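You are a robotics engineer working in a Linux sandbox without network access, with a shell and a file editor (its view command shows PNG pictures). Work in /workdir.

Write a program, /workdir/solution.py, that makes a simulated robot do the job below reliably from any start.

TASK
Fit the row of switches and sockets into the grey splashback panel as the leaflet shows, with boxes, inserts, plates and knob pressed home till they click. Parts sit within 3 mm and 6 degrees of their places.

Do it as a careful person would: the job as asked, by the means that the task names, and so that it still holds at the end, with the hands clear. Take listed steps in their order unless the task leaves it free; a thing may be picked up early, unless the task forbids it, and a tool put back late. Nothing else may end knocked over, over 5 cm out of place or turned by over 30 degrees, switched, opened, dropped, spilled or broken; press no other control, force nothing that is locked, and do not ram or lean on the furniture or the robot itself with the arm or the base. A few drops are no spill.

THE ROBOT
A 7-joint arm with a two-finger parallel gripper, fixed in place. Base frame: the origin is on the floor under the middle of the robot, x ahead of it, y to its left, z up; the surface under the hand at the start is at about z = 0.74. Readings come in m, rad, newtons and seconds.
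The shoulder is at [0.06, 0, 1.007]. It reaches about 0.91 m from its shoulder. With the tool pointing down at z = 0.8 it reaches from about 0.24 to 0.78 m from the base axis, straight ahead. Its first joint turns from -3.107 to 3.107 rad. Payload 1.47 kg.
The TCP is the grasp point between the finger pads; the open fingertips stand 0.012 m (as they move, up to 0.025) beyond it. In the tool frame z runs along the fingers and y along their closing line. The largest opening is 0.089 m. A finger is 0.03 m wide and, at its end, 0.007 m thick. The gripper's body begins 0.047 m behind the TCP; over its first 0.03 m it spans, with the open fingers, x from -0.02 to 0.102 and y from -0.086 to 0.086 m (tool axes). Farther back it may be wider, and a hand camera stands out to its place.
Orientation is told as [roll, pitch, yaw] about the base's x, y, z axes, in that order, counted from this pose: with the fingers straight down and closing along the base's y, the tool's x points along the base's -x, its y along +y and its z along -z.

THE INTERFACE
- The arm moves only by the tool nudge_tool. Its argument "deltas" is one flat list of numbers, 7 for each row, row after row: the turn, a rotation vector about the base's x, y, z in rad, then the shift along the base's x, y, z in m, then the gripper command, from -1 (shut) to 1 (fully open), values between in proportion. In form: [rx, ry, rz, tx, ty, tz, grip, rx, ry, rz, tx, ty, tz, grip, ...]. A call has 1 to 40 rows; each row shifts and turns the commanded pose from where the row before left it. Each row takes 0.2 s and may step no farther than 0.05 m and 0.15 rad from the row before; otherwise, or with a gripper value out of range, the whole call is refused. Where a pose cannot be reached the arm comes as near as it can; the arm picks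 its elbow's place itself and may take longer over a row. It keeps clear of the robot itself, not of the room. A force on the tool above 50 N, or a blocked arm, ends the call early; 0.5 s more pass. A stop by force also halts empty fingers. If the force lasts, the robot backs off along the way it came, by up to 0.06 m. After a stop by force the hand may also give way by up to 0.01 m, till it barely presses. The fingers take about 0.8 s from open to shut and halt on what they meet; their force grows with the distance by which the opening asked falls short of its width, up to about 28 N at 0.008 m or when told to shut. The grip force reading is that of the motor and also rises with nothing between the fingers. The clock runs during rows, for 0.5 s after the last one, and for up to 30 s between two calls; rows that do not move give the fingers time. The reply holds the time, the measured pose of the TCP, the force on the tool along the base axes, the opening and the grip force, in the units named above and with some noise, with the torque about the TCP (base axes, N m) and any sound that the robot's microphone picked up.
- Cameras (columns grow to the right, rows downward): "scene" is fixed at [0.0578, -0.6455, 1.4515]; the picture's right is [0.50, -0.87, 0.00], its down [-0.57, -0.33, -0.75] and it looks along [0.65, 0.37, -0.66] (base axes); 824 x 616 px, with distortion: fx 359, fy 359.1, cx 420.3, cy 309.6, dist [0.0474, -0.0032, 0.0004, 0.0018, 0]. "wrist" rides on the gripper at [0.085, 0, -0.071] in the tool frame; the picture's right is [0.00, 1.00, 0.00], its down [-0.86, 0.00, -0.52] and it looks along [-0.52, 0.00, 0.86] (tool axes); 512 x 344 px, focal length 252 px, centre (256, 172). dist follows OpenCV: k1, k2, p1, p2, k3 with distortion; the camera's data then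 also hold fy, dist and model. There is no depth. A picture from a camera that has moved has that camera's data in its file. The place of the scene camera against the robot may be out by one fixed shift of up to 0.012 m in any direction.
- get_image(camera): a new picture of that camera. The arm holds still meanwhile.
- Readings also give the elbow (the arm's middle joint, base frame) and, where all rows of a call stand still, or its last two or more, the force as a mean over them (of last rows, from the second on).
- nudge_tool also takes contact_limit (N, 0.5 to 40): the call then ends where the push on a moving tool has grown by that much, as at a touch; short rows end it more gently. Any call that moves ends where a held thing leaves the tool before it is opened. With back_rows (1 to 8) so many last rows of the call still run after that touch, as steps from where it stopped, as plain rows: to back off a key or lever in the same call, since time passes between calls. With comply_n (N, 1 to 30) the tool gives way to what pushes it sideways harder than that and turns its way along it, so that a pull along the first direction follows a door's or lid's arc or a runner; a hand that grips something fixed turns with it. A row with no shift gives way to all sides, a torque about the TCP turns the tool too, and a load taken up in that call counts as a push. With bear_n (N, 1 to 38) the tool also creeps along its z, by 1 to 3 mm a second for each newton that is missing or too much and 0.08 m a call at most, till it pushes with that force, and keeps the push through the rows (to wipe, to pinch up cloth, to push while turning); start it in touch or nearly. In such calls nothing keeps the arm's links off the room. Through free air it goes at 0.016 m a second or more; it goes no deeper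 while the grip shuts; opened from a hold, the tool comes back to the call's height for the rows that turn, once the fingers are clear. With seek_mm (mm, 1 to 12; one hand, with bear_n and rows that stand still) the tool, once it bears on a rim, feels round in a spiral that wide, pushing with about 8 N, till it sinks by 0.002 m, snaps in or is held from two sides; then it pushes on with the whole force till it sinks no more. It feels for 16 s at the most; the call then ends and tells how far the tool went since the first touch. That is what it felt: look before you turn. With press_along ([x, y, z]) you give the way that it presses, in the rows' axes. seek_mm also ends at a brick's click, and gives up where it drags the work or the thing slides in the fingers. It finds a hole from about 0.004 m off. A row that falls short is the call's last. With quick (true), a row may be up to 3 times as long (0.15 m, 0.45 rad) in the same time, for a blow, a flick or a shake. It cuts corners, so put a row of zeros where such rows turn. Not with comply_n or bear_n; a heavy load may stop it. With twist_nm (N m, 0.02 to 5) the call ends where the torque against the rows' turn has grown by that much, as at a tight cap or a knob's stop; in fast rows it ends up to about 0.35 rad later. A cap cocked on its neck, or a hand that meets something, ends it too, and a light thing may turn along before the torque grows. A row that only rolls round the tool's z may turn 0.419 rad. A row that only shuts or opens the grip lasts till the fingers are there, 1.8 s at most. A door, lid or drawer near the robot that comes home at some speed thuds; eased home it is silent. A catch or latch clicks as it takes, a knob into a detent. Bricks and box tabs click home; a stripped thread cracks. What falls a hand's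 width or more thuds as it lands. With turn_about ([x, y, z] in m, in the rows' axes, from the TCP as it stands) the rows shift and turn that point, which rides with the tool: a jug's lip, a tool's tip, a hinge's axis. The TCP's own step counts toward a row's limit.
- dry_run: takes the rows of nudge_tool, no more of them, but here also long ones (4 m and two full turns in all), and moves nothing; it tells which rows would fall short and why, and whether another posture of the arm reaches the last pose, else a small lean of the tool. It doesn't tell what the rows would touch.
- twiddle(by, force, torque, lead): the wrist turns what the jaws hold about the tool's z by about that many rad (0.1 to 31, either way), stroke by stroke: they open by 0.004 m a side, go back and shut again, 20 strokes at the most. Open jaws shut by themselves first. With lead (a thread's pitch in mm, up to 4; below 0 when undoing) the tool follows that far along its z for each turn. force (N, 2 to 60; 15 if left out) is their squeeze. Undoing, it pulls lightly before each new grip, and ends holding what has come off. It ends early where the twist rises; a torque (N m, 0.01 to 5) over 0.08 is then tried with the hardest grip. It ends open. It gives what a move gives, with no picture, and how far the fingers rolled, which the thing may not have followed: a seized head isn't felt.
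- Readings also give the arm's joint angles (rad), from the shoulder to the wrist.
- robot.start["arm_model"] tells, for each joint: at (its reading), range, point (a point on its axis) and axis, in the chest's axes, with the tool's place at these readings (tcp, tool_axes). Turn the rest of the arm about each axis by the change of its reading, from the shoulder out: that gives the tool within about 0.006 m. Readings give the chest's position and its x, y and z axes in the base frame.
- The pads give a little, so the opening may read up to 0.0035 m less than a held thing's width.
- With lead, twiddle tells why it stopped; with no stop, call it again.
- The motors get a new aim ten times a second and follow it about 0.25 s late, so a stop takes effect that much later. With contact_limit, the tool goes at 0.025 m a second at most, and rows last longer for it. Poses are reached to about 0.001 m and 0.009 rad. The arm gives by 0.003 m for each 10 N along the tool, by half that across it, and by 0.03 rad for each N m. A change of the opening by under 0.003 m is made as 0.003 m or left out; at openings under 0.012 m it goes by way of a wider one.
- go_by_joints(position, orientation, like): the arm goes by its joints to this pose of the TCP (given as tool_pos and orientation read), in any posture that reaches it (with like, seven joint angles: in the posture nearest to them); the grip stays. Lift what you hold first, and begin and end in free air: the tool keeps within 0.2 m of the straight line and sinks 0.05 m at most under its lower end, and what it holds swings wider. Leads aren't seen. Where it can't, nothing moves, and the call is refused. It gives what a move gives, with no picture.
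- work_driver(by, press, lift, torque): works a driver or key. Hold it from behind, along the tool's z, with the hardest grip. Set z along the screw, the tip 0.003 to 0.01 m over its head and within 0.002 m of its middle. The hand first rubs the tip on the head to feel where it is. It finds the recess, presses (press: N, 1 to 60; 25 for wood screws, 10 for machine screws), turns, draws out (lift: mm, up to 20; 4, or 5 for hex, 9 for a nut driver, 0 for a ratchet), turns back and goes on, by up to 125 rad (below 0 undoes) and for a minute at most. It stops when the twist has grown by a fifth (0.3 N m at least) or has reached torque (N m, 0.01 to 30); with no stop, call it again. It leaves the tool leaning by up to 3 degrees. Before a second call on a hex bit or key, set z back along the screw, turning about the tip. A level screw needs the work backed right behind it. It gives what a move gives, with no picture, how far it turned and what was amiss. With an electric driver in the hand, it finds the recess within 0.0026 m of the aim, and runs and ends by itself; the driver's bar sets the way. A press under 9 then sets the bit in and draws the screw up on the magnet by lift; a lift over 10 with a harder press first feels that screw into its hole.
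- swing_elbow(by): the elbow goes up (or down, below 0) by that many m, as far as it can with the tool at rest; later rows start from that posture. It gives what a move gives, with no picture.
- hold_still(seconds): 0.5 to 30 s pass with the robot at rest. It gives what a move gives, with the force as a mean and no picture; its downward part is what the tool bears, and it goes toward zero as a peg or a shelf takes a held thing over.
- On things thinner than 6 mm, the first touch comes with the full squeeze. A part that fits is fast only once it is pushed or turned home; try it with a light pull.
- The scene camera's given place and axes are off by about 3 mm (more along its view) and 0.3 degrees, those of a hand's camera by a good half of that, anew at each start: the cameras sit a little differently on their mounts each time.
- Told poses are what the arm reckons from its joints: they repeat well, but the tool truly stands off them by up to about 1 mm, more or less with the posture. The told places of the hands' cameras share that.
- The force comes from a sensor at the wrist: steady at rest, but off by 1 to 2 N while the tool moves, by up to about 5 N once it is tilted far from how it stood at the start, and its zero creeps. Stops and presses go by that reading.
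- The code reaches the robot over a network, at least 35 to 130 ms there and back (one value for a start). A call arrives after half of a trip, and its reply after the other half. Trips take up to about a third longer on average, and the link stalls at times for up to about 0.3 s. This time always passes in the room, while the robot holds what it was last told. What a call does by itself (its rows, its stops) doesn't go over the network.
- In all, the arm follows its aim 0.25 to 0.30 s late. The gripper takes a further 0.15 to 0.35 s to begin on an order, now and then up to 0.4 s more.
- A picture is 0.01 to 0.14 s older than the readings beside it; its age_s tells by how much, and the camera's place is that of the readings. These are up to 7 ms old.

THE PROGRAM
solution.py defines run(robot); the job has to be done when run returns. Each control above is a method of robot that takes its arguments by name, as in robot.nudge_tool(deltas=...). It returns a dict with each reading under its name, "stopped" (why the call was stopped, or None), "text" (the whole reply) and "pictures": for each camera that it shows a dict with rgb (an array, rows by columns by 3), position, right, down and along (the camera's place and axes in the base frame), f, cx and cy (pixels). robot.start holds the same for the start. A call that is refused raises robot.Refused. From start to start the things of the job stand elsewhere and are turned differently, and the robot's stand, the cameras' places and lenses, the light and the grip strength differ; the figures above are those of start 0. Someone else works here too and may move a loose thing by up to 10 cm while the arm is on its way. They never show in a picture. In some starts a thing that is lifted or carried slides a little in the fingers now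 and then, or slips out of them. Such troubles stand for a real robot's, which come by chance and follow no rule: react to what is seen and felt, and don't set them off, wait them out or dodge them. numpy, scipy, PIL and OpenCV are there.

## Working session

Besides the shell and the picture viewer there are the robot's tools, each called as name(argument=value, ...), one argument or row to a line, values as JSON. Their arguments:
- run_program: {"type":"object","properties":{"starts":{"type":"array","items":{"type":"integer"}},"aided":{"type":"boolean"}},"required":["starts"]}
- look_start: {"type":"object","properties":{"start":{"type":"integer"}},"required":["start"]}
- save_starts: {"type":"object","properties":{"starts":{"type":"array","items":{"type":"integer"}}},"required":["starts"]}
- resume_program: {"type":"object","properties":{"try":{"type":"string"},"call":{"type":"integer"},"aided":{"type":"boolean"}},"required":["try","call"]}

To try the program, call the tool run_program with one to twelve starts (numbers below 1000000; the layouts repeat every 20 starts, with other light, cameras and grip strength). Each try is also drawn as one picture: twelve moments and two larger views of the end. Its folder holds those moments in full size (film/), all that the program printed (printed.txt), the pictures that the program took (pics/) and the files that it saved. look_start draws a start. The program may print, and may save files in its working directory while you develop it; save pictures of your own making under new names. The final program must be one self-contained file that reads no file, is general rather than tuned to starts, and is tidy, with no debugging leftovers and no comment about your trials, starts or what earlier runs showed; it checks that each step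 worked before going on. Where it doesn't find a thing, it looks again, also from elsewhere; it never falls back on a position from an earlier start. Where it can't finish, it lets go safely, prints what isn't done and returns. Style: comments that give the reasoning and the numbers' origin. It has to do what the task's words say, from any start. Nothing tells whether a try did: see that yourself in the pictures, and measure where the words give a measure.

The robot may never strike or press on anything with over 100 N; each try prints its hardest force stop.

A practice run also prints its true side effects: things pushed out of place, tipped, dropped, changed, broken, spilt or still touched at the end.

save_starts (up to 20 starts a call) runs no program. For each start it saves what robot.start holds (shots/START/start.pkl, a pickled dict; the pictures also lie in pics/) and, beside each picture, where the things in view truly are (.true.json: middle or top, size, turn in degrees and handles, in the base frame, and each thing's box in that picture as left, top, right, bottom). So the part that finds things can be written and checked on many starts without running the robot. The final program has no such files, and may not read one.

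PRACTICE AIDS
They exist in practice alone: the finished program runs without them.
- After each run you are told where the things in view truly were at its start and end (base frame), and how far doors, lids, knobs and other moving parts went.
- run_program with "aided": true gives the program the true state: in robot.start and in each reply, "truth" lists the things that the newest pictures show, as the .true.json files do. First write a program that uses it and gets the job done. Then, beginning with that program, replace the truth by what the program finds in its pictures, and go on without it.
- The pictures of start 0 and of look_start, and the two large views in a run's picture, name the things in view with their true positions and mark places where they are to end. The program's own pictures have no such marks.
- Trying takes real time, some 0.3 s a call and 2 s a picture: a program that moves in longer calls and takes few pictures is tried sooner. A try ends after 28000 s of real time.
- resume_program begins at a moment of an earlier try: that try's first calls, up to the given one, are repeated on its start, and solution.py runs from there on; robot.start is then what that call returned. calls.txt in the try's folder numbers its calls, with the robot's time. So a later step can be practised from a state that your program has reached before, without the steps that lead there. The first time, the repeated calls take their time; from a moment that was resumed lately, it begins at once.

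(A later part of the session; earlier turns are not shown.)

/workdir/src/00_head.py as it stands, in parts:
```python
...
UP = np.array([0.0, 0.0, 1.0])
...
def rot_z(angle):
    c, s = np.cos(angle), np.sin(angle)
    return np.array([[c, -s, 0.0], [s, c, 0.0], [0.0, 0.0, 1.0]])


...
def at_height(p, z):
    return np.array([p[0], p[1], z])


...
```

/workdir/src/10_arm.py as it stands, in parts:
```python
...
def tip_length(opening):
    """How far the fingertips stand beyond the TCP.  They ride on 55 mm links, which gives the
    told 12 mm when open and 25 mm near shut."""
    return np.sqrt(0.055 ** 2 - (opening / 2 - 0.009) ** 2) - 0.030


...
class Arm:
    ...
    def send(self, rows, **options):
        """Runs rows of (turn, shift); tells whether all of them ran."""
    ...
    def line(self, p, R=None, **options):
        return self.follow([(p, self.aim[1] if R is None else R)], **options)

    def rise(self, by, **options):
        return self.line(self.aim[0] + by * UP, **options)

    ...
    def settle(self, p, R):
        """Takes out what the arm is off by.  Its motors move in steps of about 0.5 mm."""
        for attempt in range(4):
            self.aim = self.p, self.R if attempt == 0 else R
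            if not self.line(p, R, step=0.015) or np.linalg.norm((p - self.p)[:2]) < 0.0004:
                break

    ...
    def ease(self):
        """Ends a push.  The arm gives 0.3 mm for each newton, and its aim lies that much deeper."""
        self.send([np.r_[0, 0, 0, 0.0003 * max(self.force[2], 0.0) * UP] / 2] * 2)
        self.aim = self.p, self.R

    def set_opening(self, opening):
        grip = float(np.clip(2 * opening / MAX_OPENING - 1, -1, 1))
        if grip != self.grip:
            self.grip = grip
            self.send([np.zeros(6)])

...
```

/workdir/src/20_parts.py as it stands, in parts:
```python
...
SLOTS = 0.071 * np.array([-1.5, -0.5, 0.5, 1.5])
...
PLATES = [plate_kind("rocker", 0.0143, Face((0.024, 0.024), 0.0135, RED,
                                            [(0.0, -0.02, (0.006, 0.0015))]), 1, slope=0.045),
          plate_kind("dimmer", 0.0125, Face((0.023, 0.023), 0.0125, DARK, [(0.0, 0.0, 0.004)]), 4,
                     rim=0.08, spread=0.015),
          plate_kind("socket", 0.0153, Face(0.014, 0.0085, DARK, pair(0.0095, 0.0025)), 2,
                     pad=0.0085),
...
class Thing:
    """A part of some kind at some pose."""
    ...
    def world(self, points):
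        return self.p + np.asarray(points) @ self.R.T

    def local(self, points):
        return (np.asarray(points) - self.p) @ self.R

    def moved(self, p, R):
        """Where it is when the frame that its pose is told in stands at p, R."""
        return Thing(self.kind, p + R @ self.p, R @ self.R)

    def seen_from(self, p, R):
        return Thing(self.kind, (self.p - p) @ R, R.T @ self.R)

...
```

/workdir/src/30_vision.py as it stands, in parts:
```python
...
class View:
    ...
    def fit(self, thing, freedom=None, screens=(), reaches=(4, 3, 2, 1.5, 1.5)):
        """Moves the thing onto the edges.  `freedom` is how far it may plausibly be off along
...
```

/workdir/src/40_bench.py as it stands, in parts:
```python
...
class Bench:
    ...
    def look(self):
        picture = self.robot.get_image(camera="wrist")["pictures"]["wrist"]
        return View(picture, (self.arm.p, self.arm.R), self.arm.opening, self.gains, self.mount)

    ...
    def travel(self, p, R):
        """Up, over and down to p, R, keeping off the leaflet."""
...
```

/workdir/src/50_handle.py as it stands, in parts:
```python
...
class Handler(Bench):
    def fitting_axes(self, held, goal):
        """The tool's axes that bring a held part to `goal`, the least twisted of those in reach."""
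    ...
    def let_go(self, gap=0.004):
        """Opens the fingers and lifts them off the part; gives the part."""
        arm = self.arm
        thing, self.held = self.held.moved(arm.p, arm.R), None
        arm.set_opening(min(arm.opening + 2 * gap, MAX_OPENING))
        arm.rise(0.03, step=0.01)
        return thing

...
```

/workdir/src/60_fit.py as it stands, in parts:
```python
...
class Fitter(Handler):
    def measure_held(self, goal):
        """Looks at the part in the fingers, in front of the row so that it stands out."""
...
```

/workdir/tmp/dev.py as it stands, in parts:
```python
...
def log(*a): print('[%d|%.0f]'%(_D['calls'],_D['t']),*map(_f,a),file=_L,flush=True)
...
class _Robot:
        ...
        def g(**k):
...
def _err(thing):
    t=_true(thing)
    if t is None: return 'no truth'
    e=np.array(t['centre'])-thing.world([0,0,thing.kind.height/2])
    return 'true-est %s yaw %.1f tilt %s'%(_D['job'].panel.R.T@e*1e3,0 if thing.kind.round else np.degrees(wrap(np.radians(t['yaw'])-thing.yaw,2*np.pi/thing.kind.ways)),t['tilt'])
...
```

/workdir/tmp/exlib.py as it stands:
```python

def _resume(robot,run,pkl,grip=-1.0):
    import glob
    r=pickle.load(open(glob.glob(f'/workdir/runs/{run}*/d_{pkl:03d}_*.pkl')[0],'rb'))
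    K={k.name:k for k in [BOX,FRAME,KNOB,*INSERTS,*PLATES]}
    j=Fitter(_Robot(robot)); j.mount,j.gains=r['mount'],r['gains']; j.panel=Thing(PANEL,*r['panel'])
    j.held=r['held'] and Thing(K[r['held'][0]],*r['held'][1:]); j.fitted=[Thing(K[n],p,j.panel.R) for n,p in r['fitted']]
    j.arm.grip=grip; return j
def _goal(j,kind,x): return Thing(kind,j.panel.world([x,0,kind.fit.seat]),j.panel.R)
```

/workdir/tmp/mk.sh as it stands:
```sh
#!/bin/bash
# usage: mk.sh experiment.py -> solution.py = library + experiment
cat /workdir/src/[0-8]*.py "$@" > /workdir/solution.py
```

resume_program(
  try="017_start116",
  call=115,
  aided=true,
)

```text
start 116: the program ran to its end; ended at 303 s after 76 calls; force stops 0; side effects: row box4 is still touched; picture: runs/019_start116/film.png
truly, at the start (base frame, m): cover frame middle [0.454, 0.04, 0.746], turned -90.0 degrees; flush box middle [0.425, 0.292, 0.758], turned 142.0 degrees; flush box middle [0.426, 0.444, 0.758], turned 173.0 degrees; flush box middle [0.7, -0.085, 0.758], turned -21.0 degrees; flush box middle [0.523, 0.43, 0.758], turned 12.0 degrees; red light switch insert middle [0.556, -0.262, 0.758], turned 91.0 degrees; blue dimmer insert middle [0.414, -0.235, 0.766], turned 75.0 degrees; black socket insert middle [0.531, -0.385, 0.758], turned -94.0 degrees; green aerial insert middle [0.429, -0.351, 0.758], turned 14.0 degrees; rocker plate middle [0.642, -0.447, 0.748], turned 28.0 degrees; dimmer plate middle [0.593, 0.287, 0.746], turned 170.0 degrees; socket plate middle [0.661, -0.327, 0.748], turned -14.0 degrees; aerial plate middle [0.705, 0.28, 0.748], turned 169.0 degrees; dimmer knob middle [0.548, -0.482, 0.747], turned 139.0 degrees
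truly, at the end (base frame, m): cover frame middle [0.454, 0.04, 0.746], turned -90.0 degrees; flush box middle [0.568, 0.086, 0.78], turned 106.0 degrees; flush box middle [0.568, 0.015, 0.78], turned 133.0 degrees; flush box middle [0.7, -0.085, 0.758], turned -21.0 degrees; flush box middle [0.477, -0.055, 0.858], turned -31.0 degrees; red light switch insert middle [0.556, -0.262, 0.758], turned 91.0 degrees; blue dimmer insert middle [0.414, -0.235, 0.766], turned 75.0 degrees; black socket insert middle [0.531, -0.385, 0.758], turned -94.0 degrees; green aerial insert middle [0.429, -0.351, 0.758], turned 14.0 degrees; rocker plate middle [0.642, -0.447, 0.748], turned 28.0 degrees; dimmer plate middle [0.593, 0.287, 0.746], turned 170.0 degrees; socket plate middle [0.661, -0.327, 0.748], turned -14.0 degrees; aerial plate middle [0.705, 0.28, 0.748], turned 169.0 degrees; dimmer knob middle [0.548, -0.482, 0.747], turned 139.0 degrees; leaflet middle [0.899, -0.029, 0.873], turned -95.0 degrees
```

```bash
cd /workdir && cat $(ls -d runs/* | tail -1)/log.txt | cut -c1-230
```

```text
[2|210]   held #1 True shift [ 0.1  0.2 -0.3] turn [-1.6  6.   0. ] true-est [-0.5  0.8 -0.1] yaw 0.0 tilt 0 open 69.6
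[8|218] (0, 0) True foot [ 0.  -0.4 50.1] dF [-0.2  0.1  0.1] dT [-2. -3.  0.]
[11|221]   held #2 True shift [ 0.9 -0.1  0. ] turn [-0.9 12.   0. ] true-est [-0.3  0.6  0.2] yaw 0.0 tilt 0 open 69.6
[17|229] (1, 0) False foot [ 0.9 -0.5 53.9] dF [-0.7 -0.3  0.9] dT [ 1. -4.  0.]
[20|232]   held #3 True shift [-0.1 -0.  -0.2] turn [ 2.1 -1.7 -0.1] true-est [-0.3  0.4 -0. ] yaw 0.0 tilt 1 open 69.6
[26|240] (-1, 0) False foot [-1.2  0.2 54.3] dF [ 0.6 -0.1  1. ] dT [ 4.  5. -1.]
[29|243]   held #4 True shift [-0.1  0.1  0.2] turn [-0.6 -0.5 -0. ] true-est [-0.2  0.6  0.2] yaw 0.0 tilt 0 open 69.6
[34|250] (0, 1) False foot [ 0.3  0.7 54.4] dF [-0.  -0.3  0.5] dT [ 3. -0.  1.]
[37|253]   held #5 True shift [-0.4 -0.1  0.1] turn [ 1.   0.3 -0. ] true-est [-0.1  0.4 -0.4] yaw 0.0 tilt 0 open 69.6
[43|261] (0, -1) False foot [ 1.  -0.8 53.8] dF [-0.1 -0.4  0.5] dT [ 6. -0.  2.]
[46|264]   held #6 True shift [ 0.7  0.2 -0.3] turn [-0.3  0.4 -0. ] true-est [-0.7  0.  -0.4] yaw 0.0 tilt 0 open 69.6
[52|272] (0, 2) False foot [-0.4  1.3 54.9] dF [-0.1  0.  -0.1] dT [-1. -1.  0.]
[55|275]   held #7 True shift [ 0.1 -0.   0.3] turn [-0.9  3.8  0. ] true-est [-0.1 -0.2  0.1] yaw 0.0 tilt 1 open 69.6
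[58|281] (0, -2) False foot [-0.  -1.2 54.1] dF [-0.2  0.9  1.3] dT [-1.  1.  0.]
[61|284]   held #8 True shift [ 0.1 -0.1  0.2] turn [-4.5 15.9  0.1] true-est [-0.1  1.   0.7] yaw 0.0 tilt 0 open 69.6
[64|289] (0, 3) False foot [ 0.2  3.3 56.6] dF [-0.3 -0.7  1.2] dT [ 5. -5.  0.]
[67|292]   held #9 True shift [ 0.5 -0.  -0.5] turn [ 2.1  4.2 -0.1] true-est [-0.7  0.5  0.1] yaw 0.0 tilt 1 open 69.6
[73|299] (0, -3) False foot [ 0.7 -1.6 55.3] dF [-0.5  2.6  0.5] dT [10.  4. -4.]
[76|302]   held #10 True shift [0.4 0.1 0.3] turn [ 4.7  9.3 -0.2] true-est [-0.7  0.9  0.6] yaw 0.0 tilt 0 open 69.6
```

```bash
cd /workdir && cat > tmp/e2.py <<'E'
def rub(a,force,r):
    ang=np.linspace(0,2*np.pi,9)
    pts=np.vstack([np.zeros(3),r*np.c_[np.cos(ang),np.sin(ang),0*ang],np.zeros(3)])
    a.send([np.r_[0,0,0,d] for d in np.diff(pts,axis=0)],bear_n=force,press_along=[0.,0.,-1.])
def run(robot):
    j=_resume(robot,'017',46); a=j.arm; g=_goal(j,PLATES[2],SLOTS[2]); fit=g.kind.fit; Z=j.panel.p[2]
    for off in [(0,1.5,0),(0,-1.5,0),(1.5,0,0),(-1.5,1.5,0),(0,0,2),(2.5,-2.5,-1.5),(1,1,-2.5)]:
        j.measure_held(g)
        R=rot_z(np.radians(off[2]))@j.fitting_axes(j.held,g); seated=g.world([off[0]/1e3,off[1]/1e3,0])-R@j.held.p
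        j.travel(seated+(fit.rim+0.002-fit.seat)*UP,R); a.settle(*a.aim)
        ok=a.rise(-0.009,step=0.001,contact_limit=3.0)
        held=j.held; t=j.held.moved(a.p,a.R)
        log('OFF',off,ok,'foot',(g.local(t.p)+[0,0,fit.seat])*1e3)
        j.let_go(); a.set_opening(0.0)
        pad=g.world([0,0,fit.pad]); a.line(at_height(pad,a.p[2]))
        a.line(at_height(pad,pad[2]+0.012+tip_length(0.)))
        a.rise(-0.014,step=0.0015,contact_limit=3.0); log('  touch',(a.tip_height-pad[2])*1e3,a.force)
        for r in (0.0015,0.0025,0.0035,0.0025):
            rub(a,5.0,r); log('  rub',r,(a.tip_height-pad[2])*1e3,a.force,(g.local(a.p)*1e3)[:2])
            if a.tip_height-pad[2]<0.002: break
        a.ease(); a.rise(0.03)
        a.set_opening(0.063); j.look(); log('   ',_err(g))
        R=j.fitting_axes(held,g); p=g.p+0.0013*UP-R@held.p
        a.line(p+0.02*UP,R); a.line(p,step=0.004,contact_limit=5.0); a.set_opening(0.0); j.held=Thing(g.kind,g.p+0.0013*UP,R@held.R).seen_from(a.p,a.R); a.rise(0.02,step=0.005)
E
tmp/mk.sh tmp/dev.py tmp/exlib.py tmp/e2.py
```

```text
(no output)
```

resume_program(
  try="017_start116",
  call=389,
  aided=true,
)

```text
start 116: the program ran to its end; ended at 904 s after 175 calls; force stops 0; side effects: row socket face is still touched; picture: runs/020_start116/film.png
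truly, at the start (base frame, m): cover frame middle [0.454, 0.04, 0.746], turned -90.0 degrees; flush box middle [0.425, 0.292, 0.758], turned 142.0 degrees; flush box middle [0.426, 0.444, 0.758], turned 173.0 degrees; flush box middle [0.7, -0.085, 0.758], turned -21.0 degrees; flush box middle [0.523, 0.43, 0.758], turned 12.0 degrees; red light switch insert middle [0.556, -0.262, 0.758], turned 91.0 degrees; blue dimmer insert middle [0.414, -0.235, 0.766], turned 75.0 degrees; black socket insert middle [0.531, -0.385, 0.758], turned -94.0 degrees; green aerial insert middle [0.429, -0.351, 0.758], turned 14.0 degrees; rocker plate middle [0.642, -0.447, 0.748], turned 28.0 degrees; dimmer plate middle [0.593, 0.287, 0.746], turned 170.0 degrees; socket plate middle [0.661, -0.327, 0.748], turned -14.0 degrees; aerial plate middle [0.705, 0.28, 0.748], turned 169.0 degrees; dimmer knob middle [0.548, -0.482, 0.747], turned 139.0 degrees
truly, at the end (base frame, m): cover frame middle [0.569, -0.019, 0.803], turned -90.0 degrees; blue dimmer insert middle [0.568, 0.017, 0.801], turned 90.0 degrees; black socket insert middle [0.569, -0.057, 0.791], turned -89.0 degrees; green aerial insert middle [0.568, -0.126, 0.793], turned 90.0 degrees; rocker plate middle [0.568, 0.087, 0.812], turned -90.0 degrees; dimmer plate middle [0.568, 0.017, 0.81], turned -180.0 degrees; socket plate middle [0.573, -0.055, 0.835], turned 90.0 degrees; dimmer knob middle [0.548, -0.482, 0.747], turned 139.0 degrees; leaflet middle [0.899, -0.029, 0.873], turned -95.0 degrees
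```

```bash
cd /workdir && cat $(ls -d runs/* | tail -1)/log.txt | cut -c1-230
```

```text
[2|642]   held #1 True shift [-1.2  0.5  0.6] turn [0.2 2.4 3.5] true-est [-1.1  0.9  0.2] yaw 0.1 tilt 0 open 54.4
[5|647] OFF (0, 1.5, 0) False foot [ 0.1  1.7 68.8]
[11|654]   touch 12.4002 [ 0.  -0.1  0.7]
[12|657]   rub 0.0015 12.2004 [ 1.7 -0.2  3.9] [0.1 1.4]
[13|660]   rub 0.0025 12.3002 [ 0.9 -1.   3.7] [0.2 1.3]
[14|662]   rub 0.0035 12.5002 [ 1.4 -1.   3.6] [0.8 0.9]
[15|665]   rub 0.0025 12.4002 [ 0.8 -1.5  4.4] [0.7 0.6]
[19|669]     true-est [-1.1  4.1  5.2] yaw -0.0 tilt 0
[25|677]   held #3 True shift [ 3.7  0.  -3.3] turn [ 3.8  5.9 -4. ] true-est [-0.1  0.4  0.3] yaw -0.2 tilt 1 open 54.7
[31|686] OFF (0, -1.5, 0) False foot [ 0.2 -1.6 68.9]
[37|693]   touch 12.3008 [ 0.  -0.5  1.2]
[38|696]   rub 0.0015 9.5006 [-0.3  0.5  3.9] [-0.2  0.3]
[39|698]   rub 0.0025 9.5005 [1.2 0.  4. ] [0.  0.7]
[40|701]   rub 0.0035 9.6007 [ 0.6 -0.3  3.2] [-0.1 -0.2]
[41|704]   rub 0.0025 9.6007 [0.1 0.4 3.9] [ 0.1 -0.4]
[45|707]     true-est [0.9 1.1 2.2] yaw 1.0 tilt 8
[51|716]   held #5 False shift [0. 0. 0.] turn [0. 0. 0.] true-est [-0.4  0.8  0.1] yaw -0.1 tilt 8 open 55.7
[55|722] OFF (1.5, 0, 0) False foot [ 1.   0.7 70.3]
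[61|730]   touch 9.5007 [0.4 0.1 0.8]
[62|733]   rub 0.0015 9.3007 [-0.2  0.5  4. ] [-0.2  1.1]
[63|735]   rub 0.0025 9.3019 [1.3 1.3 4.5] [-0.2  1.4]
[64|738]   rub 0.0035 9.4018 [ 1.1 -0.6  2.9] [ 0.6 -0.3]
[65|740]   rub 0.0025 9.3015 [0.8 1.3 3.2] [-0.3 -0.1]
[69|744]     true-est [0.9 0.1 2.2] yaw 1.0 tilt 8
[75|753]   held #7 True shift [0.7 0.  0.5] turn [-17.8   1.2  30.3] true-est [-0.6 -0.   1. ] yaw 1.7 tilt 8 open 55.7
[81|760] OFF (-1.5, 1.5, 0) False foot [-1.3  2.2 71.7]
[87|768]   touch 12.2010 [-0.1  0.   1.1]
[88|771]   rub 0.0015 12.1011 [ 0.8 -0.8  4.8] [0.3 1.1]
[89|774]   rub 0.0025 12.2011 [ 1.2 -1.3  3.5] [-0.2  0.2]
[90|776]   rub 0.0035 12.2011 [ 0.9 -0.9  3.8] [-0.2 -0.1]
[91|779]   rub 0.0025 12.1007 [ 0.5 -1.6  3.7] [0.3 0. ]
[95|783]     true-est [-1.1  7.1  5.2] yaw -0.0 tilt 0
[101|791]   held #9 True shift [ 3.2 -0.7 -2.2] turn [  9.8  84.1 -20.7] true-est [-0.2  4.1  1.6] yaw 0.9 tilt 0 open 54.7
[105|797] OFF (0, 0, 2) False foot [-0.1  0.6 70.3]
[111|805]   touch 13.5818 [-0.1 -0.5  1. ]
[112|808]   rub 0.0015 13.4821 [ 0.9 -1.   3.2] [0.8 0.5]
[113|810]   rub 0.0025 13.5821 [ 1.1 -1.2  3.8] [0.4 1.5]
[114|813]   rub 0.0035 13.4861 [ 0.8 -0.7  3.5] [1.2 0. ]
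[115|816]   rub 0.0025 13.4902 [ 0.8 -1.3  3.1] [0.4 0. ]
[119|819]     true-est [-1.1  7.1  5.2] yaw -0.0 tilt 0
[125|828]   held #11 True shift [ 6.4 -0.2 -3.8] turn [ 2.   4.2 -4.2] true-est [-0.7  0.6  1.1] yaw -0.3 tilt 0 open 54.7
[131|836] OFF (2.5, -2.5, -1.5) False foot [ 2.2 -3.3 68.6]
[137|844]   touch 13.4923 [-0.6 -0.4  1.5]
[138|846]   rub 0.0015 13.4778 [ 0.8 -1.1  3.7] [0.7 1.7]
[139|849]   rub 0.0025 13.4819 [ 0.4 -1.3  4.4] [0.8 1.7]
[140|852]   rub 0.0035 13.4819 [ 0.8 -1.7  4.1] [0.6 1.7]
[141|854]   rub 0.0025 13.4819 [ 0.7 -2.1  4.8] [0.9 2. ]
[145|858]     true-est [ 2.9 -5.9  5.2] yaw -2.0 tilt 0
[151|867]   held #13 True shift [-7.8  1.1 -2.7] turn [-3.5 -2.6  0.8] true-est [-0.7  1.1  0.1] yaw -0.1 tilt 0 open 54.7
[157|875] OFF (1, 1, -2.5) False foot [ 0.7  1.8 68.6]
[163|883]   touch 13.6719 [-0.3 -0.4  0.9]
[164|885]   rub 0.0015 13.6759 [ 0.5 -0.9  4.4] [0.3 0.9]
[165|888]   rub 0.0025 13.5759 [ 0.3 -0.6  5. ] [0.7 1.3]
[166|890]   rub 0.0035 13.5818 [ 0.2 -0.8  3.3] [0.2 0.4]
[167|893]   rub 0.0025 13.4798 [ 1.  -1.3  4.3] [0.5 0.4]
[171|897]     true-est [-1.1  5.1  5.2] yaw -0.0 tilt 0
```

```bash
cd /workdir && for r in 013 014 015 016; do echo == $r; grep -v "^$" runs/$r*/printed.txt | cut -c1-200 | tail -n 42; done
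```

```text
== 013
     err [ 0.5 -0.6  0.6]
   down [-106.8    0.7   87.2] tip 63.5 F [ 0.  -0.4 -0.1] stopped in row 10 {"joints allow a turn about the tool's z of": [2.793, -4.014], 'stopped in row 10': "the force on the tool changed by as mu
   released red light switch insert [-0.4  0.3 54. ] yaw -180 tilt 0 [0.776, 0.812]
   touch [-106.3   -0.    97.7] tip 72.8 F [-0.1 -0.6  1.4] stopped in row 1: {"joints allow a turn about the tool's z of": [2.793, -4.014], 'stopped in row 1': "the force on the tool changed by as mu
   bear 10 [-106.4    0.2   97.6] tip 72.7 F [-2.  -3.7 10. ]  {"joints allow a turn about the tool's z of": [2.793, -4.014]}
   bear 15 [-106.3    0.8   97.1] tip 72.2 F [-3.6 -6.2 14.6]  {"joints allow a turn about the tool's z of": [2.793, -4.014]}
   bear 20 [-107.9    0.7   96.2] tip 71.2 F [-4.1 -5.8 17.5]  {"joints allow a turn about the tool's z of": [2.793, -4.014], 'heard': 'snap'}
   pressed red light switch insert [ 0.3 -0.4 53. ] yaw -180 tilt 0 [0.775, 0.811]
grip blue dimmer insert 42.0 27.6 [0.3 0.  0.1]
  inhand shift [-0.1 -0.2 -0.3] tilt [  -6.    -1.4 1000. ] match 0.68 yaw 0.2
   settled [-35.6   0.5 111.3] tip 87.6 F [ 0.  -0.1 -0.9]  {"joints allow a turn about the tool's z of": [2.967, -3.84]}
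     err [0.  0.2 0.1]
   down [-35.8   0.5  87.5] tip 63.8 F [0.6 0.3 0.1] stopped in row 10 {"joints allow a turn about the tool's z of": [2.967, -3.84], 'stopped in row 10': "the force on the tool changed by as much as w
   released blue dimmer insert [ 0.  -0.3 62. ] yaw -180 tilt 0 [0.776, 0.828]
   touch [-35.3   0.1  97.8] tip 72.9 F [ 0.  -0.1  0.1] stopped in row 1: {"joints allow a turn about the tool's z of": [2.967, -3.84], 'stopped in row 1': "the force on the tool changed by as much a
   bear 10 [-35.4   0.5  97.6] tip 72.7 F [-3.  -4.  10.1]  {"joints allow a turn about the tool's z of": [2.967, -3.84]}
   bear 15 [-35.6   0.6  97.5] tip 72.6 F [-4.6 -6.  16. ]  {"joints allow a turn about the tool's z of": [2.967, -3.84]}
   bear 20 [-35.6   0.6  97.4] tip 72.5 F [-5.8 -6.4 21.1]  {"joints allow a turn about the tool's z of": [2.967, -3.84]}
   bear 25 [-37.6   0.3  96.2] tip 71.2 F [-7.2 -7.2 22.2]  {"joints allow a turn about the tool's z of": [2.967, -3.84], 'heard': 'snap'}
   pressed blue dimmer insert [ 0.  -0.3 61. ] yaw -180 tilt 0 [0.775, 0.827]
grip black socket insert 42.0 27.5 [-0.1  0.3 -0.1]
  inhand shift [-0.3 -0.3  0. ] tilt [  9.5  -7.9 999.9] match 0.70 yaw -1.0
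   settled [ 36.4   0.8 111.6] tip 87.9 F [ 0.2  0.3 -0.2]  {"joints allow a turn about the tool's z of": [3.142, -3.142]}
     err [-0.2  0.2 -0.1]
   down [35.7  1.3 87.8] tip 64.1 F [-0.6  0.3  0.9] stopped in row 10 {"joints allow a turn about the tool's z of": [3.142, -3.665], 'stopped in row 10': "the force on the tool changed by as much as 
   released black socket insert [ 0.4  0.5 54. ] yaw 1 tilt 0 [0.776, 0.812]
   touch [35.8  0.5 97.8] tip 72.9 F [-0.6 -0.2  1.7] stopped in row 1: {"joints allow a turn about the tool's z of": [3.142, -3.665], 'stopped in row 1': "the force on the tool changed by as much as 
   bear 10 [35.8  0.5 97.6] tip 72.7 F [-1.1 -1.   9.3]  {"joints allow a turn about the tool's z of": [3.142, -3.665]}
   bear 15 [35.8  0.8 97.5] tip 72.6 F [-3.1 -2.9 15.1]  {"joints allow a turn about the tool's z of": [3.142, -3.665]}
   bear 20 [35.8  0.2 96.2] tip 71.3 F [-6.5 -6.  19.1]  {"joints allow a turn about the tool's z of": [3.142, -3.665], 'heard': 'snap'}
   pressed black socket insert [ 0.4  0.5 53. ] yaw 1 tilt 0 [0.775, 0.811]
grip green aerial insert 42.0 27.6 [0.5 0.6 0.1]
  inhand shift [-0.4 -0.9 -0.1] tilt [ 17.3  -3.6 999.8] match 0.75 yaw -1.0
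   settled [106.5   0.3 110.8] tip 87.1 F [ 0.   0.4 -0.6]  {"joints allow a turn about the tool's z of": [3.316, -3.491]}
     err [ 1.  -0.1  0.4]
   down [106.6   0.7  87.3] tip 63.6 F [-0.4 -0.4  0.8] stopped in row 11 {"joints allow a turn about the tool's z of": [3.316, -3.491], 'stopped in row 11': "the force on the tool changed by as much 
   released green aerial insert [ 0.1  0.6 54. ] yaw -179 tilt 0 [0.776, 0.812]
   touch [106.4   0.4  97.3] tip 72.4 F [0.  0.3 1.2] stopped in row 1: {"joints allow a turn about the tool's z of": [3.316, -3.491], 'stopped in row 1': "the force on the tool changed by as much as 
   bear 10 [106.6   0.9  97.1] tip 72.2 F [-3.3 -0.8 11.6]  {"joints allow a turn about the tool's z of": [3.316, -3.491]}
   bear 15 [106.8   1.   97.2] tip 72.3 F [-4.8 -1.8 15.4]  {"joints allow a turn about the tool's z of": [3.316, -3.491]}
   bear 20 [106.5   0.3  96.3] tip 71.4 F [-6.7 -4.3 20. ]  {"joints allow a turn about the tool's z of": [3.316, -3.491], 'heard': 'snap'}
   pressed green aerial insert [ 0.1  0.6 53. ] yaw -179 tilt 0 [0.775, 0.811]
== 014
     err [ 0.2 -0.2  0.6]
   down [-35.5   0.7  93.2] tip 71.3 F [0.3 0.1 1.1] stopped in row 12 
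   released dimmer plate [ 0.7  0.4 71. ] yaw 0 tilt 0 [0.805, 0.818]
   touch [-35.3  -0.2 102. ] tip 78.1 F [0.1 0.2 1.5] stopped in row 1: 
   bear 10 [-35.8   0.4 101.4] tip 77.5 F [-2.2 -2.7 10.7]  
   bear 15 [-36.    0.5 101.3] tip 77.5 F [-3.9 -4.8 15.2]  
   bear 20 [-36.1   1.2 101. ] tip 76.8 F [-4.7 -5.1 19.7]  snap
   pressed dimmer plate [ 0.  -0.3 70. ] yaw 0 tilt 0 [0.804, 0.816]
grip socket plate 54.5 27.8 [0.1 0.7 0.2]
  inhand shift [-0.1  1.1 -0.9] tilt [  2.7 -13.6 999.9] match 0.90 yaw -0.1
   settled [ 34.8  -1.2 109.9] tip 88.0 F [-0.1  0.4  0.3]  
     err [ 0.3 -0.3  0.4]
   down [35.3 -0.6 96.6] tip 74.7 F [0.3 0.7 0.8] stopped in row 7: 
   released socket plate [-0.3 -0.2 73. ] yaw -180 tilt 0 [0.805, 0.821]
   touch [ 34.7  -0.6 104.7] tip 80.8 F [-0.1  0.7  1.5] stopped in row 1: 
   bear 10 [ 35.3   0.1 104.6] tip 80.7 F [-2.9 -0.8 10.3]  
   bear 15 [ 35.2   0.2 104.5] tip 80.7 F [-5.1 -4.2 15.2]  
   bear 20 [ 34.9  -0.1 103.3] tip 79.5 F [-7.  -5.3 19.6]  snap
   pressed socket plate [ 0.4  0.5 72. ] yaw -179 tilt 0 [0.804, 0.819]
grip aerial plate 54.5 27.7 [0.2 0.7 0.4]
  inhand shift [ 0.6  0.8 -0. ] tilt [ 16.1   4.2 999.9] match 0.08 yaw 37.2
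   settled [105.7   0.1 109. ] tip 84.7 F [0.1 0.9 0.1]  
     err [ 0.  -0.3  0.6]
   down [106.1   0.4  95.7] tip 71.4 F [0.3 0.6 0.5] stopped in row 8: 
   released aerial plate [-395.1  -11.9    8. ] yaw -47 tilt 180 [0.74, 0.755]
   touch [106.8   0.   94.4] tip 70.5 F [-0.3  1.8  0.1] stopped in row 2: 
   bear 10 [106.7   1.2  93.2] tip 69.4 F [-2.3  0.1  9.6]  
   bear 15 [106.4   1.6  92.2] tip 68.5 F [-5.  -0.9 15.3]  
   pressed aerial plate [-395.1  -11.9    8. ] yaw -47 tilt 180 [0.74, 0.755]
grip dimmer knob 31.2 27.7 [0.2 0.7 0.3]
  inhand shift [-0.1  0.8  0. ] tilt [  -4.9   -1.9 1000. ] match 0.45 yaw 12.2
   settled [-35.3  -0.5 121. ] tip 96.4 F [ 0.   0.8 -0.1]  
     err [-0.2  0.  -0.4]
   down [-35.5   0.1 106.7] tip 82.1 F [-0.2  0.2  1.1] stopped in row 7: 
   released dimmer knob [ 0.  -0.3 85. ] yaw -167 tilt 0 [0.818, 0.833]
   touch [-35.8   0.1 117.4] tip 93.1 F [-0.3  0.8  1.7] stopped in row 1: 
   bear 10 [-35.7   0.  117.3] tip 93.0 F [-2.  -0.6 10.1]  
   bear 15 [-35.8   0.  117.1] tip 92.8 F [-3.7 -2.8 16.2]  
   bear 20 [-36.    0.2 117.1] tip 92.8 F [-4.9 -4.5 20.4]  
   bear 25 [-35.9   0.1 116. ] tip 91.7 F [-6.3 -6.4 23.3]  snap
   pressed dimmer knob [ 0.  -0.3 84. ] yaw -167 tilt 0 [0.817, 0.832]
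   top cover frame [-0.1 -0.3 64. ] yaw 0 tilt 0 [0.797, 0.811]
== 015
grip cover frame 15.3 27.8 [0.2 0.3 0.3]
   try 0 0 0 foot [ 0.1  0.1 60.8] yaw 4 F [0.  0.6 0.3]
   try 1 0 0 foot [-0.  -0.5 61.6] yaw -1 F [-0.4  1.3  0.2]
   try -1 0 0 foot [-1.   0.3 61.7] yaw -3 F [ 1.9 -1.   0.5]
   try 0 1 0 foot [ 0.1  0.9 61.4] yaw -1 F [ 0.1  1.  -0.2]
   try 0 -1 0 foot [-0.3 -0.3 60.7] yaw -1 F [0.3 0.8 0.5]
   try 0 2 0 foot [-0.1  2.1 61.3] yaw -1 F [0.  1.  0.3]
   try 0 -2 0 foot [-0.3 -1.2 60.9] yaw -1 F [0.1 0.5 1.4]
   try 0 3 0 foot [-0.2  3.4 61.3] yaw -1 F [0.3 0.5 0.3]
   try 0 -3 0 foot [-0.1 -2.7 61. ] yaw 1 F [-0.1 -0.2  1.5]
   try 0 0 10 foot [-0.1  0.2 61. ] yaw 8 F [0.  0.5 1. ]
   try 0 0 -10 foot [-0.2  0.2 60.8] yaw -4 F [0.2 0.8 0.8]
   try 0 0 20 foot [ 0.1  1.1 61.4] yaw 17 F [0.4 0.1 0.5]
   try 0 0 -20 foot [-0.3  0.4 61.7] yaw -20 F [0.  0.1 0.5]
   try 2 0 0 foot [ 1.9  0.  63.5] yaw -5 F [-0.5  0.5  1. ]
   open [ 2.8 -1.5 96.5] tip 71.5 F [0.9 0.4 1.4]  
   released cover frame [ 1.3 -0.3 65. ] yaw 0 tilt 1 [0.797, 0.814]
grip rocker plate 54.5 27.4 [0.1 0.5 0.4]
   try 0 0 0 foot [-0.8  0.4 73.6] yaw 6 F [0.1 0.6 1. ]
   try 1 0 0 foot [ 0.3  1.  73.4] yaw -3 F [0.3 0.4 0.6]
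   try -1 0 0 foot [-0.6  0.5 73.6] yaw -5 F [-0.1  0.3  0.7]
   try 2 0 0 foot [ 1.9  0.8 71.4] yaw 5 F [0.1 0.5 1.1]
   try -2 0 0 foot [-2.2  1.8 73.4] yaw -3 F [-0.2  0.5  1.2]
   try 0 1 0 foot [-0.7  1.7 73.4] yaw 1 F [0.  1.6 1. ]
   try 0 -1 0 foot [ 0.  -0.8 73.6] yaw 1 F [-0.1  0.9  0.9]
   try 0 2 0 foot [-0.2  2.3 73.5] yaw 3 F [0.4 0.7 0.7]
   try 0 -2 0 foot [-0.3 -1.5 73.6] yaw -5 F [0.4 1.  1.1]
   try 0 0 20 foot [-0.5  1.  73.8] yaw 22 F [-0.3  0.2  1.5]
   try 0 0 -20 foot [-0.3  1.2 73.7] yaw -20 F [0.2 0.7 1. ]
   try 0 0 40 foot [-0.6  1.  73.9] yaw 34 F [-0.1  0.5  1.2]
   try 0 0 -40 foot [-0.3  0.9 73.2] yaw -32 F [0.2 0.8 0.6]
   try 0 0 0 foot [-0.6  0.1 73.7] yaw -8 F [0.5 0.9 0.5]
   released rocker plate [ 1.7  1.  76. ] yaw 0 tilt 10 [0.804, 0.829]
   touch [-105.8    0.5  108.7] tip 84.4 F [0.  0.5 1.4] stopped in row 1: 
   bear 10 [-105.8    1.2  108.3] tip 84.0 F [0.6 1.  2.5]  
   bear 15 [-106.3    0.7  103.1] tip 78.8 F [-3.  -4.2 16.5]  
   pressed rocker plate [-0.4  0.3 73. ] yaw 0 tilt 0 [0.805, 0.821]
== 016
   try 0 0 -20 foot [-0.4 -0.  83.6] yaw -27 F [ 0.7 -0.1  1.7]
   try 0 0 40 foot [ 0.9 -0.3 83.6] yaw 45 F [-0.4  1.4  2.3]
   try 0 0 -40 foot [-0.5  0.4 83.5] yaw -46 F [0.3 0.  1.3]
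   try 0 0 0 foot [ 1.  -0.4 83.8] yaw 6 F [-0.6  0.7  1.5]
   released dimmer plate [-419.2  -80.7    6. ] yaw 8 tilt 0 [0.74, 0.752]
   touch [-33.8   0.1  96.5] tip 71.5 F [0.4 0.7 1.7] stopped in row 2: 
   bear 10 [-34.1  -0.   96.4] tip 71.4 F [-1.5 -2.7 10.8]  
   bear 15 [-34.    0.   96.4] tip 71.4 F [-4.1 -4.6 15.4]  
   bear 20 [-34.1   0.1  96.4] tip 71.4 F [-5.6 -6.2 19.7]  
   bear 25 [-34.1   0.   96.3] tip 71.3 F [-7.5 -8.4 25.5]  
   bear 30 [-34.2   0.1  96.3] tip 71.3 F [-8.6 -9.  31.1]  
   pressed dimmer plate [-419.2  -80.7    6. ] yaw 8 tilt 0 [0.74, 0.752]
grip dimmer knob 31.2 27.9 [0.1 0.7 0.4]
   try 0 0 0 foot [ 0.1  0.2 78. ] yaw -3 F [0.5 0.4 1.2]
   try 1 0 0 foot [ 1.5  0.5 86.8] yaw -3 F [-0.4  0.4  0.7]
   try -1 0 0 foot [-0.4 -0.4 78.1] yaw -1 F [ 0.9 -0.1  1.1]
   try 2 0 0 foot [-0.  -0.3 78.3] yaw -1 F [-0.1  3.4  0.3]
   try -2 0 0 foot [-1.3 -0.3 86.6] yaw 4 F [ 1.4 -0.7  0.9]
   try 0 1 0 foot [ 0.7  0.8 86.4] yaw 4 F [0.  1.2 0.2]
   try 0 -1 0 foot [-0.1 -0.1 78.1] yaw -4 F [0.2 0.8 0.8]
   try 0 2 0 foot [ 0.1  1.  86.3] yaw -4 F [0.3 0.5 0.4]
   try 0 -2 0 foot [-0.1 -0.4 78.2] yaw 5 F [1.9 3.6 0.7]
   try 3 0 0 foot [ 3.   0.1 87.4] yaw -4 F [0.4 0.5 0.7]
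   try 0 3 0 foot [-0.4  3.4 87.2] yaw -4 F [0.3 1.  0.6]
   try 0 0 0 foot [-0.3  0.1 78.4] yaw 4 F [0.3 0.3 1.4]
   released dimmer knob [ 0.7  0.4 85. ] yaw -166 tilt 0 [0.818, 0.833]
   touch [-35.5   0.5 117.3] tip 93.0 F [-0.3  0.1  2. ] stopped in row 1: 
   bear 10 [-35.6   0.6 117.2] tip 92.9 F [-2.8 -3.  10.6]  
   bear 15 [-35.6   0.6 117.1] tip 92.8 F [-4.1 -4.8 14.7]  
   bear 20 [-35.6   0.6 117. ] tip 92.7 F [-6.  -7.  20.5]  
   bear 25 [-35.7   0.  116. ] tip 91.7 F [-6.2 -6.5 22.4]  snap
   pressed dimmer knob [ 0.  -0.3 84. ] yaw -166 tilt 0 [0.817, 0.832]
grip rocker plate 54.5 27.5 [0.6 1.  0.4]
   try 0 0 0 foot [ 0.1 -0.3 69.9] yaw 2 F [-0.1  1.2 -0.2]
   released rocker plate [ 0.3 -0.4 75. ] yaw 0 tilt 5 [0.805, 0.825]
   touch [-106.2    1.2  107.6] tip 83.3 F [0.7 0.8 0.6] stopped in row 1: 
   bear 10 [-106.3    1.9  103.3] tip 79.0 F [-0.5 -2.2  9.8]  
   bear 15 [-106.2    2.   103.2] tip 78.9 F [-1.6 -4.4 15.3]  
   bear 20 [-106.3    2.   103. ] tip 78.7 F [-2.5 -6.4 19.4]  
   bear 25 [-106.3    2.   103. ] tip 78.7 F [-4.2 -9.2 25.6]  
   bear 30 [-105.9    1.   102.5] tip 78.2 F [ -6.3 -14.2  30.5]  snap
   pressed rocker plate [ 0.3 -0.4 72. ] yaw 0 tilt 0 [0.804, 0.819]
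```

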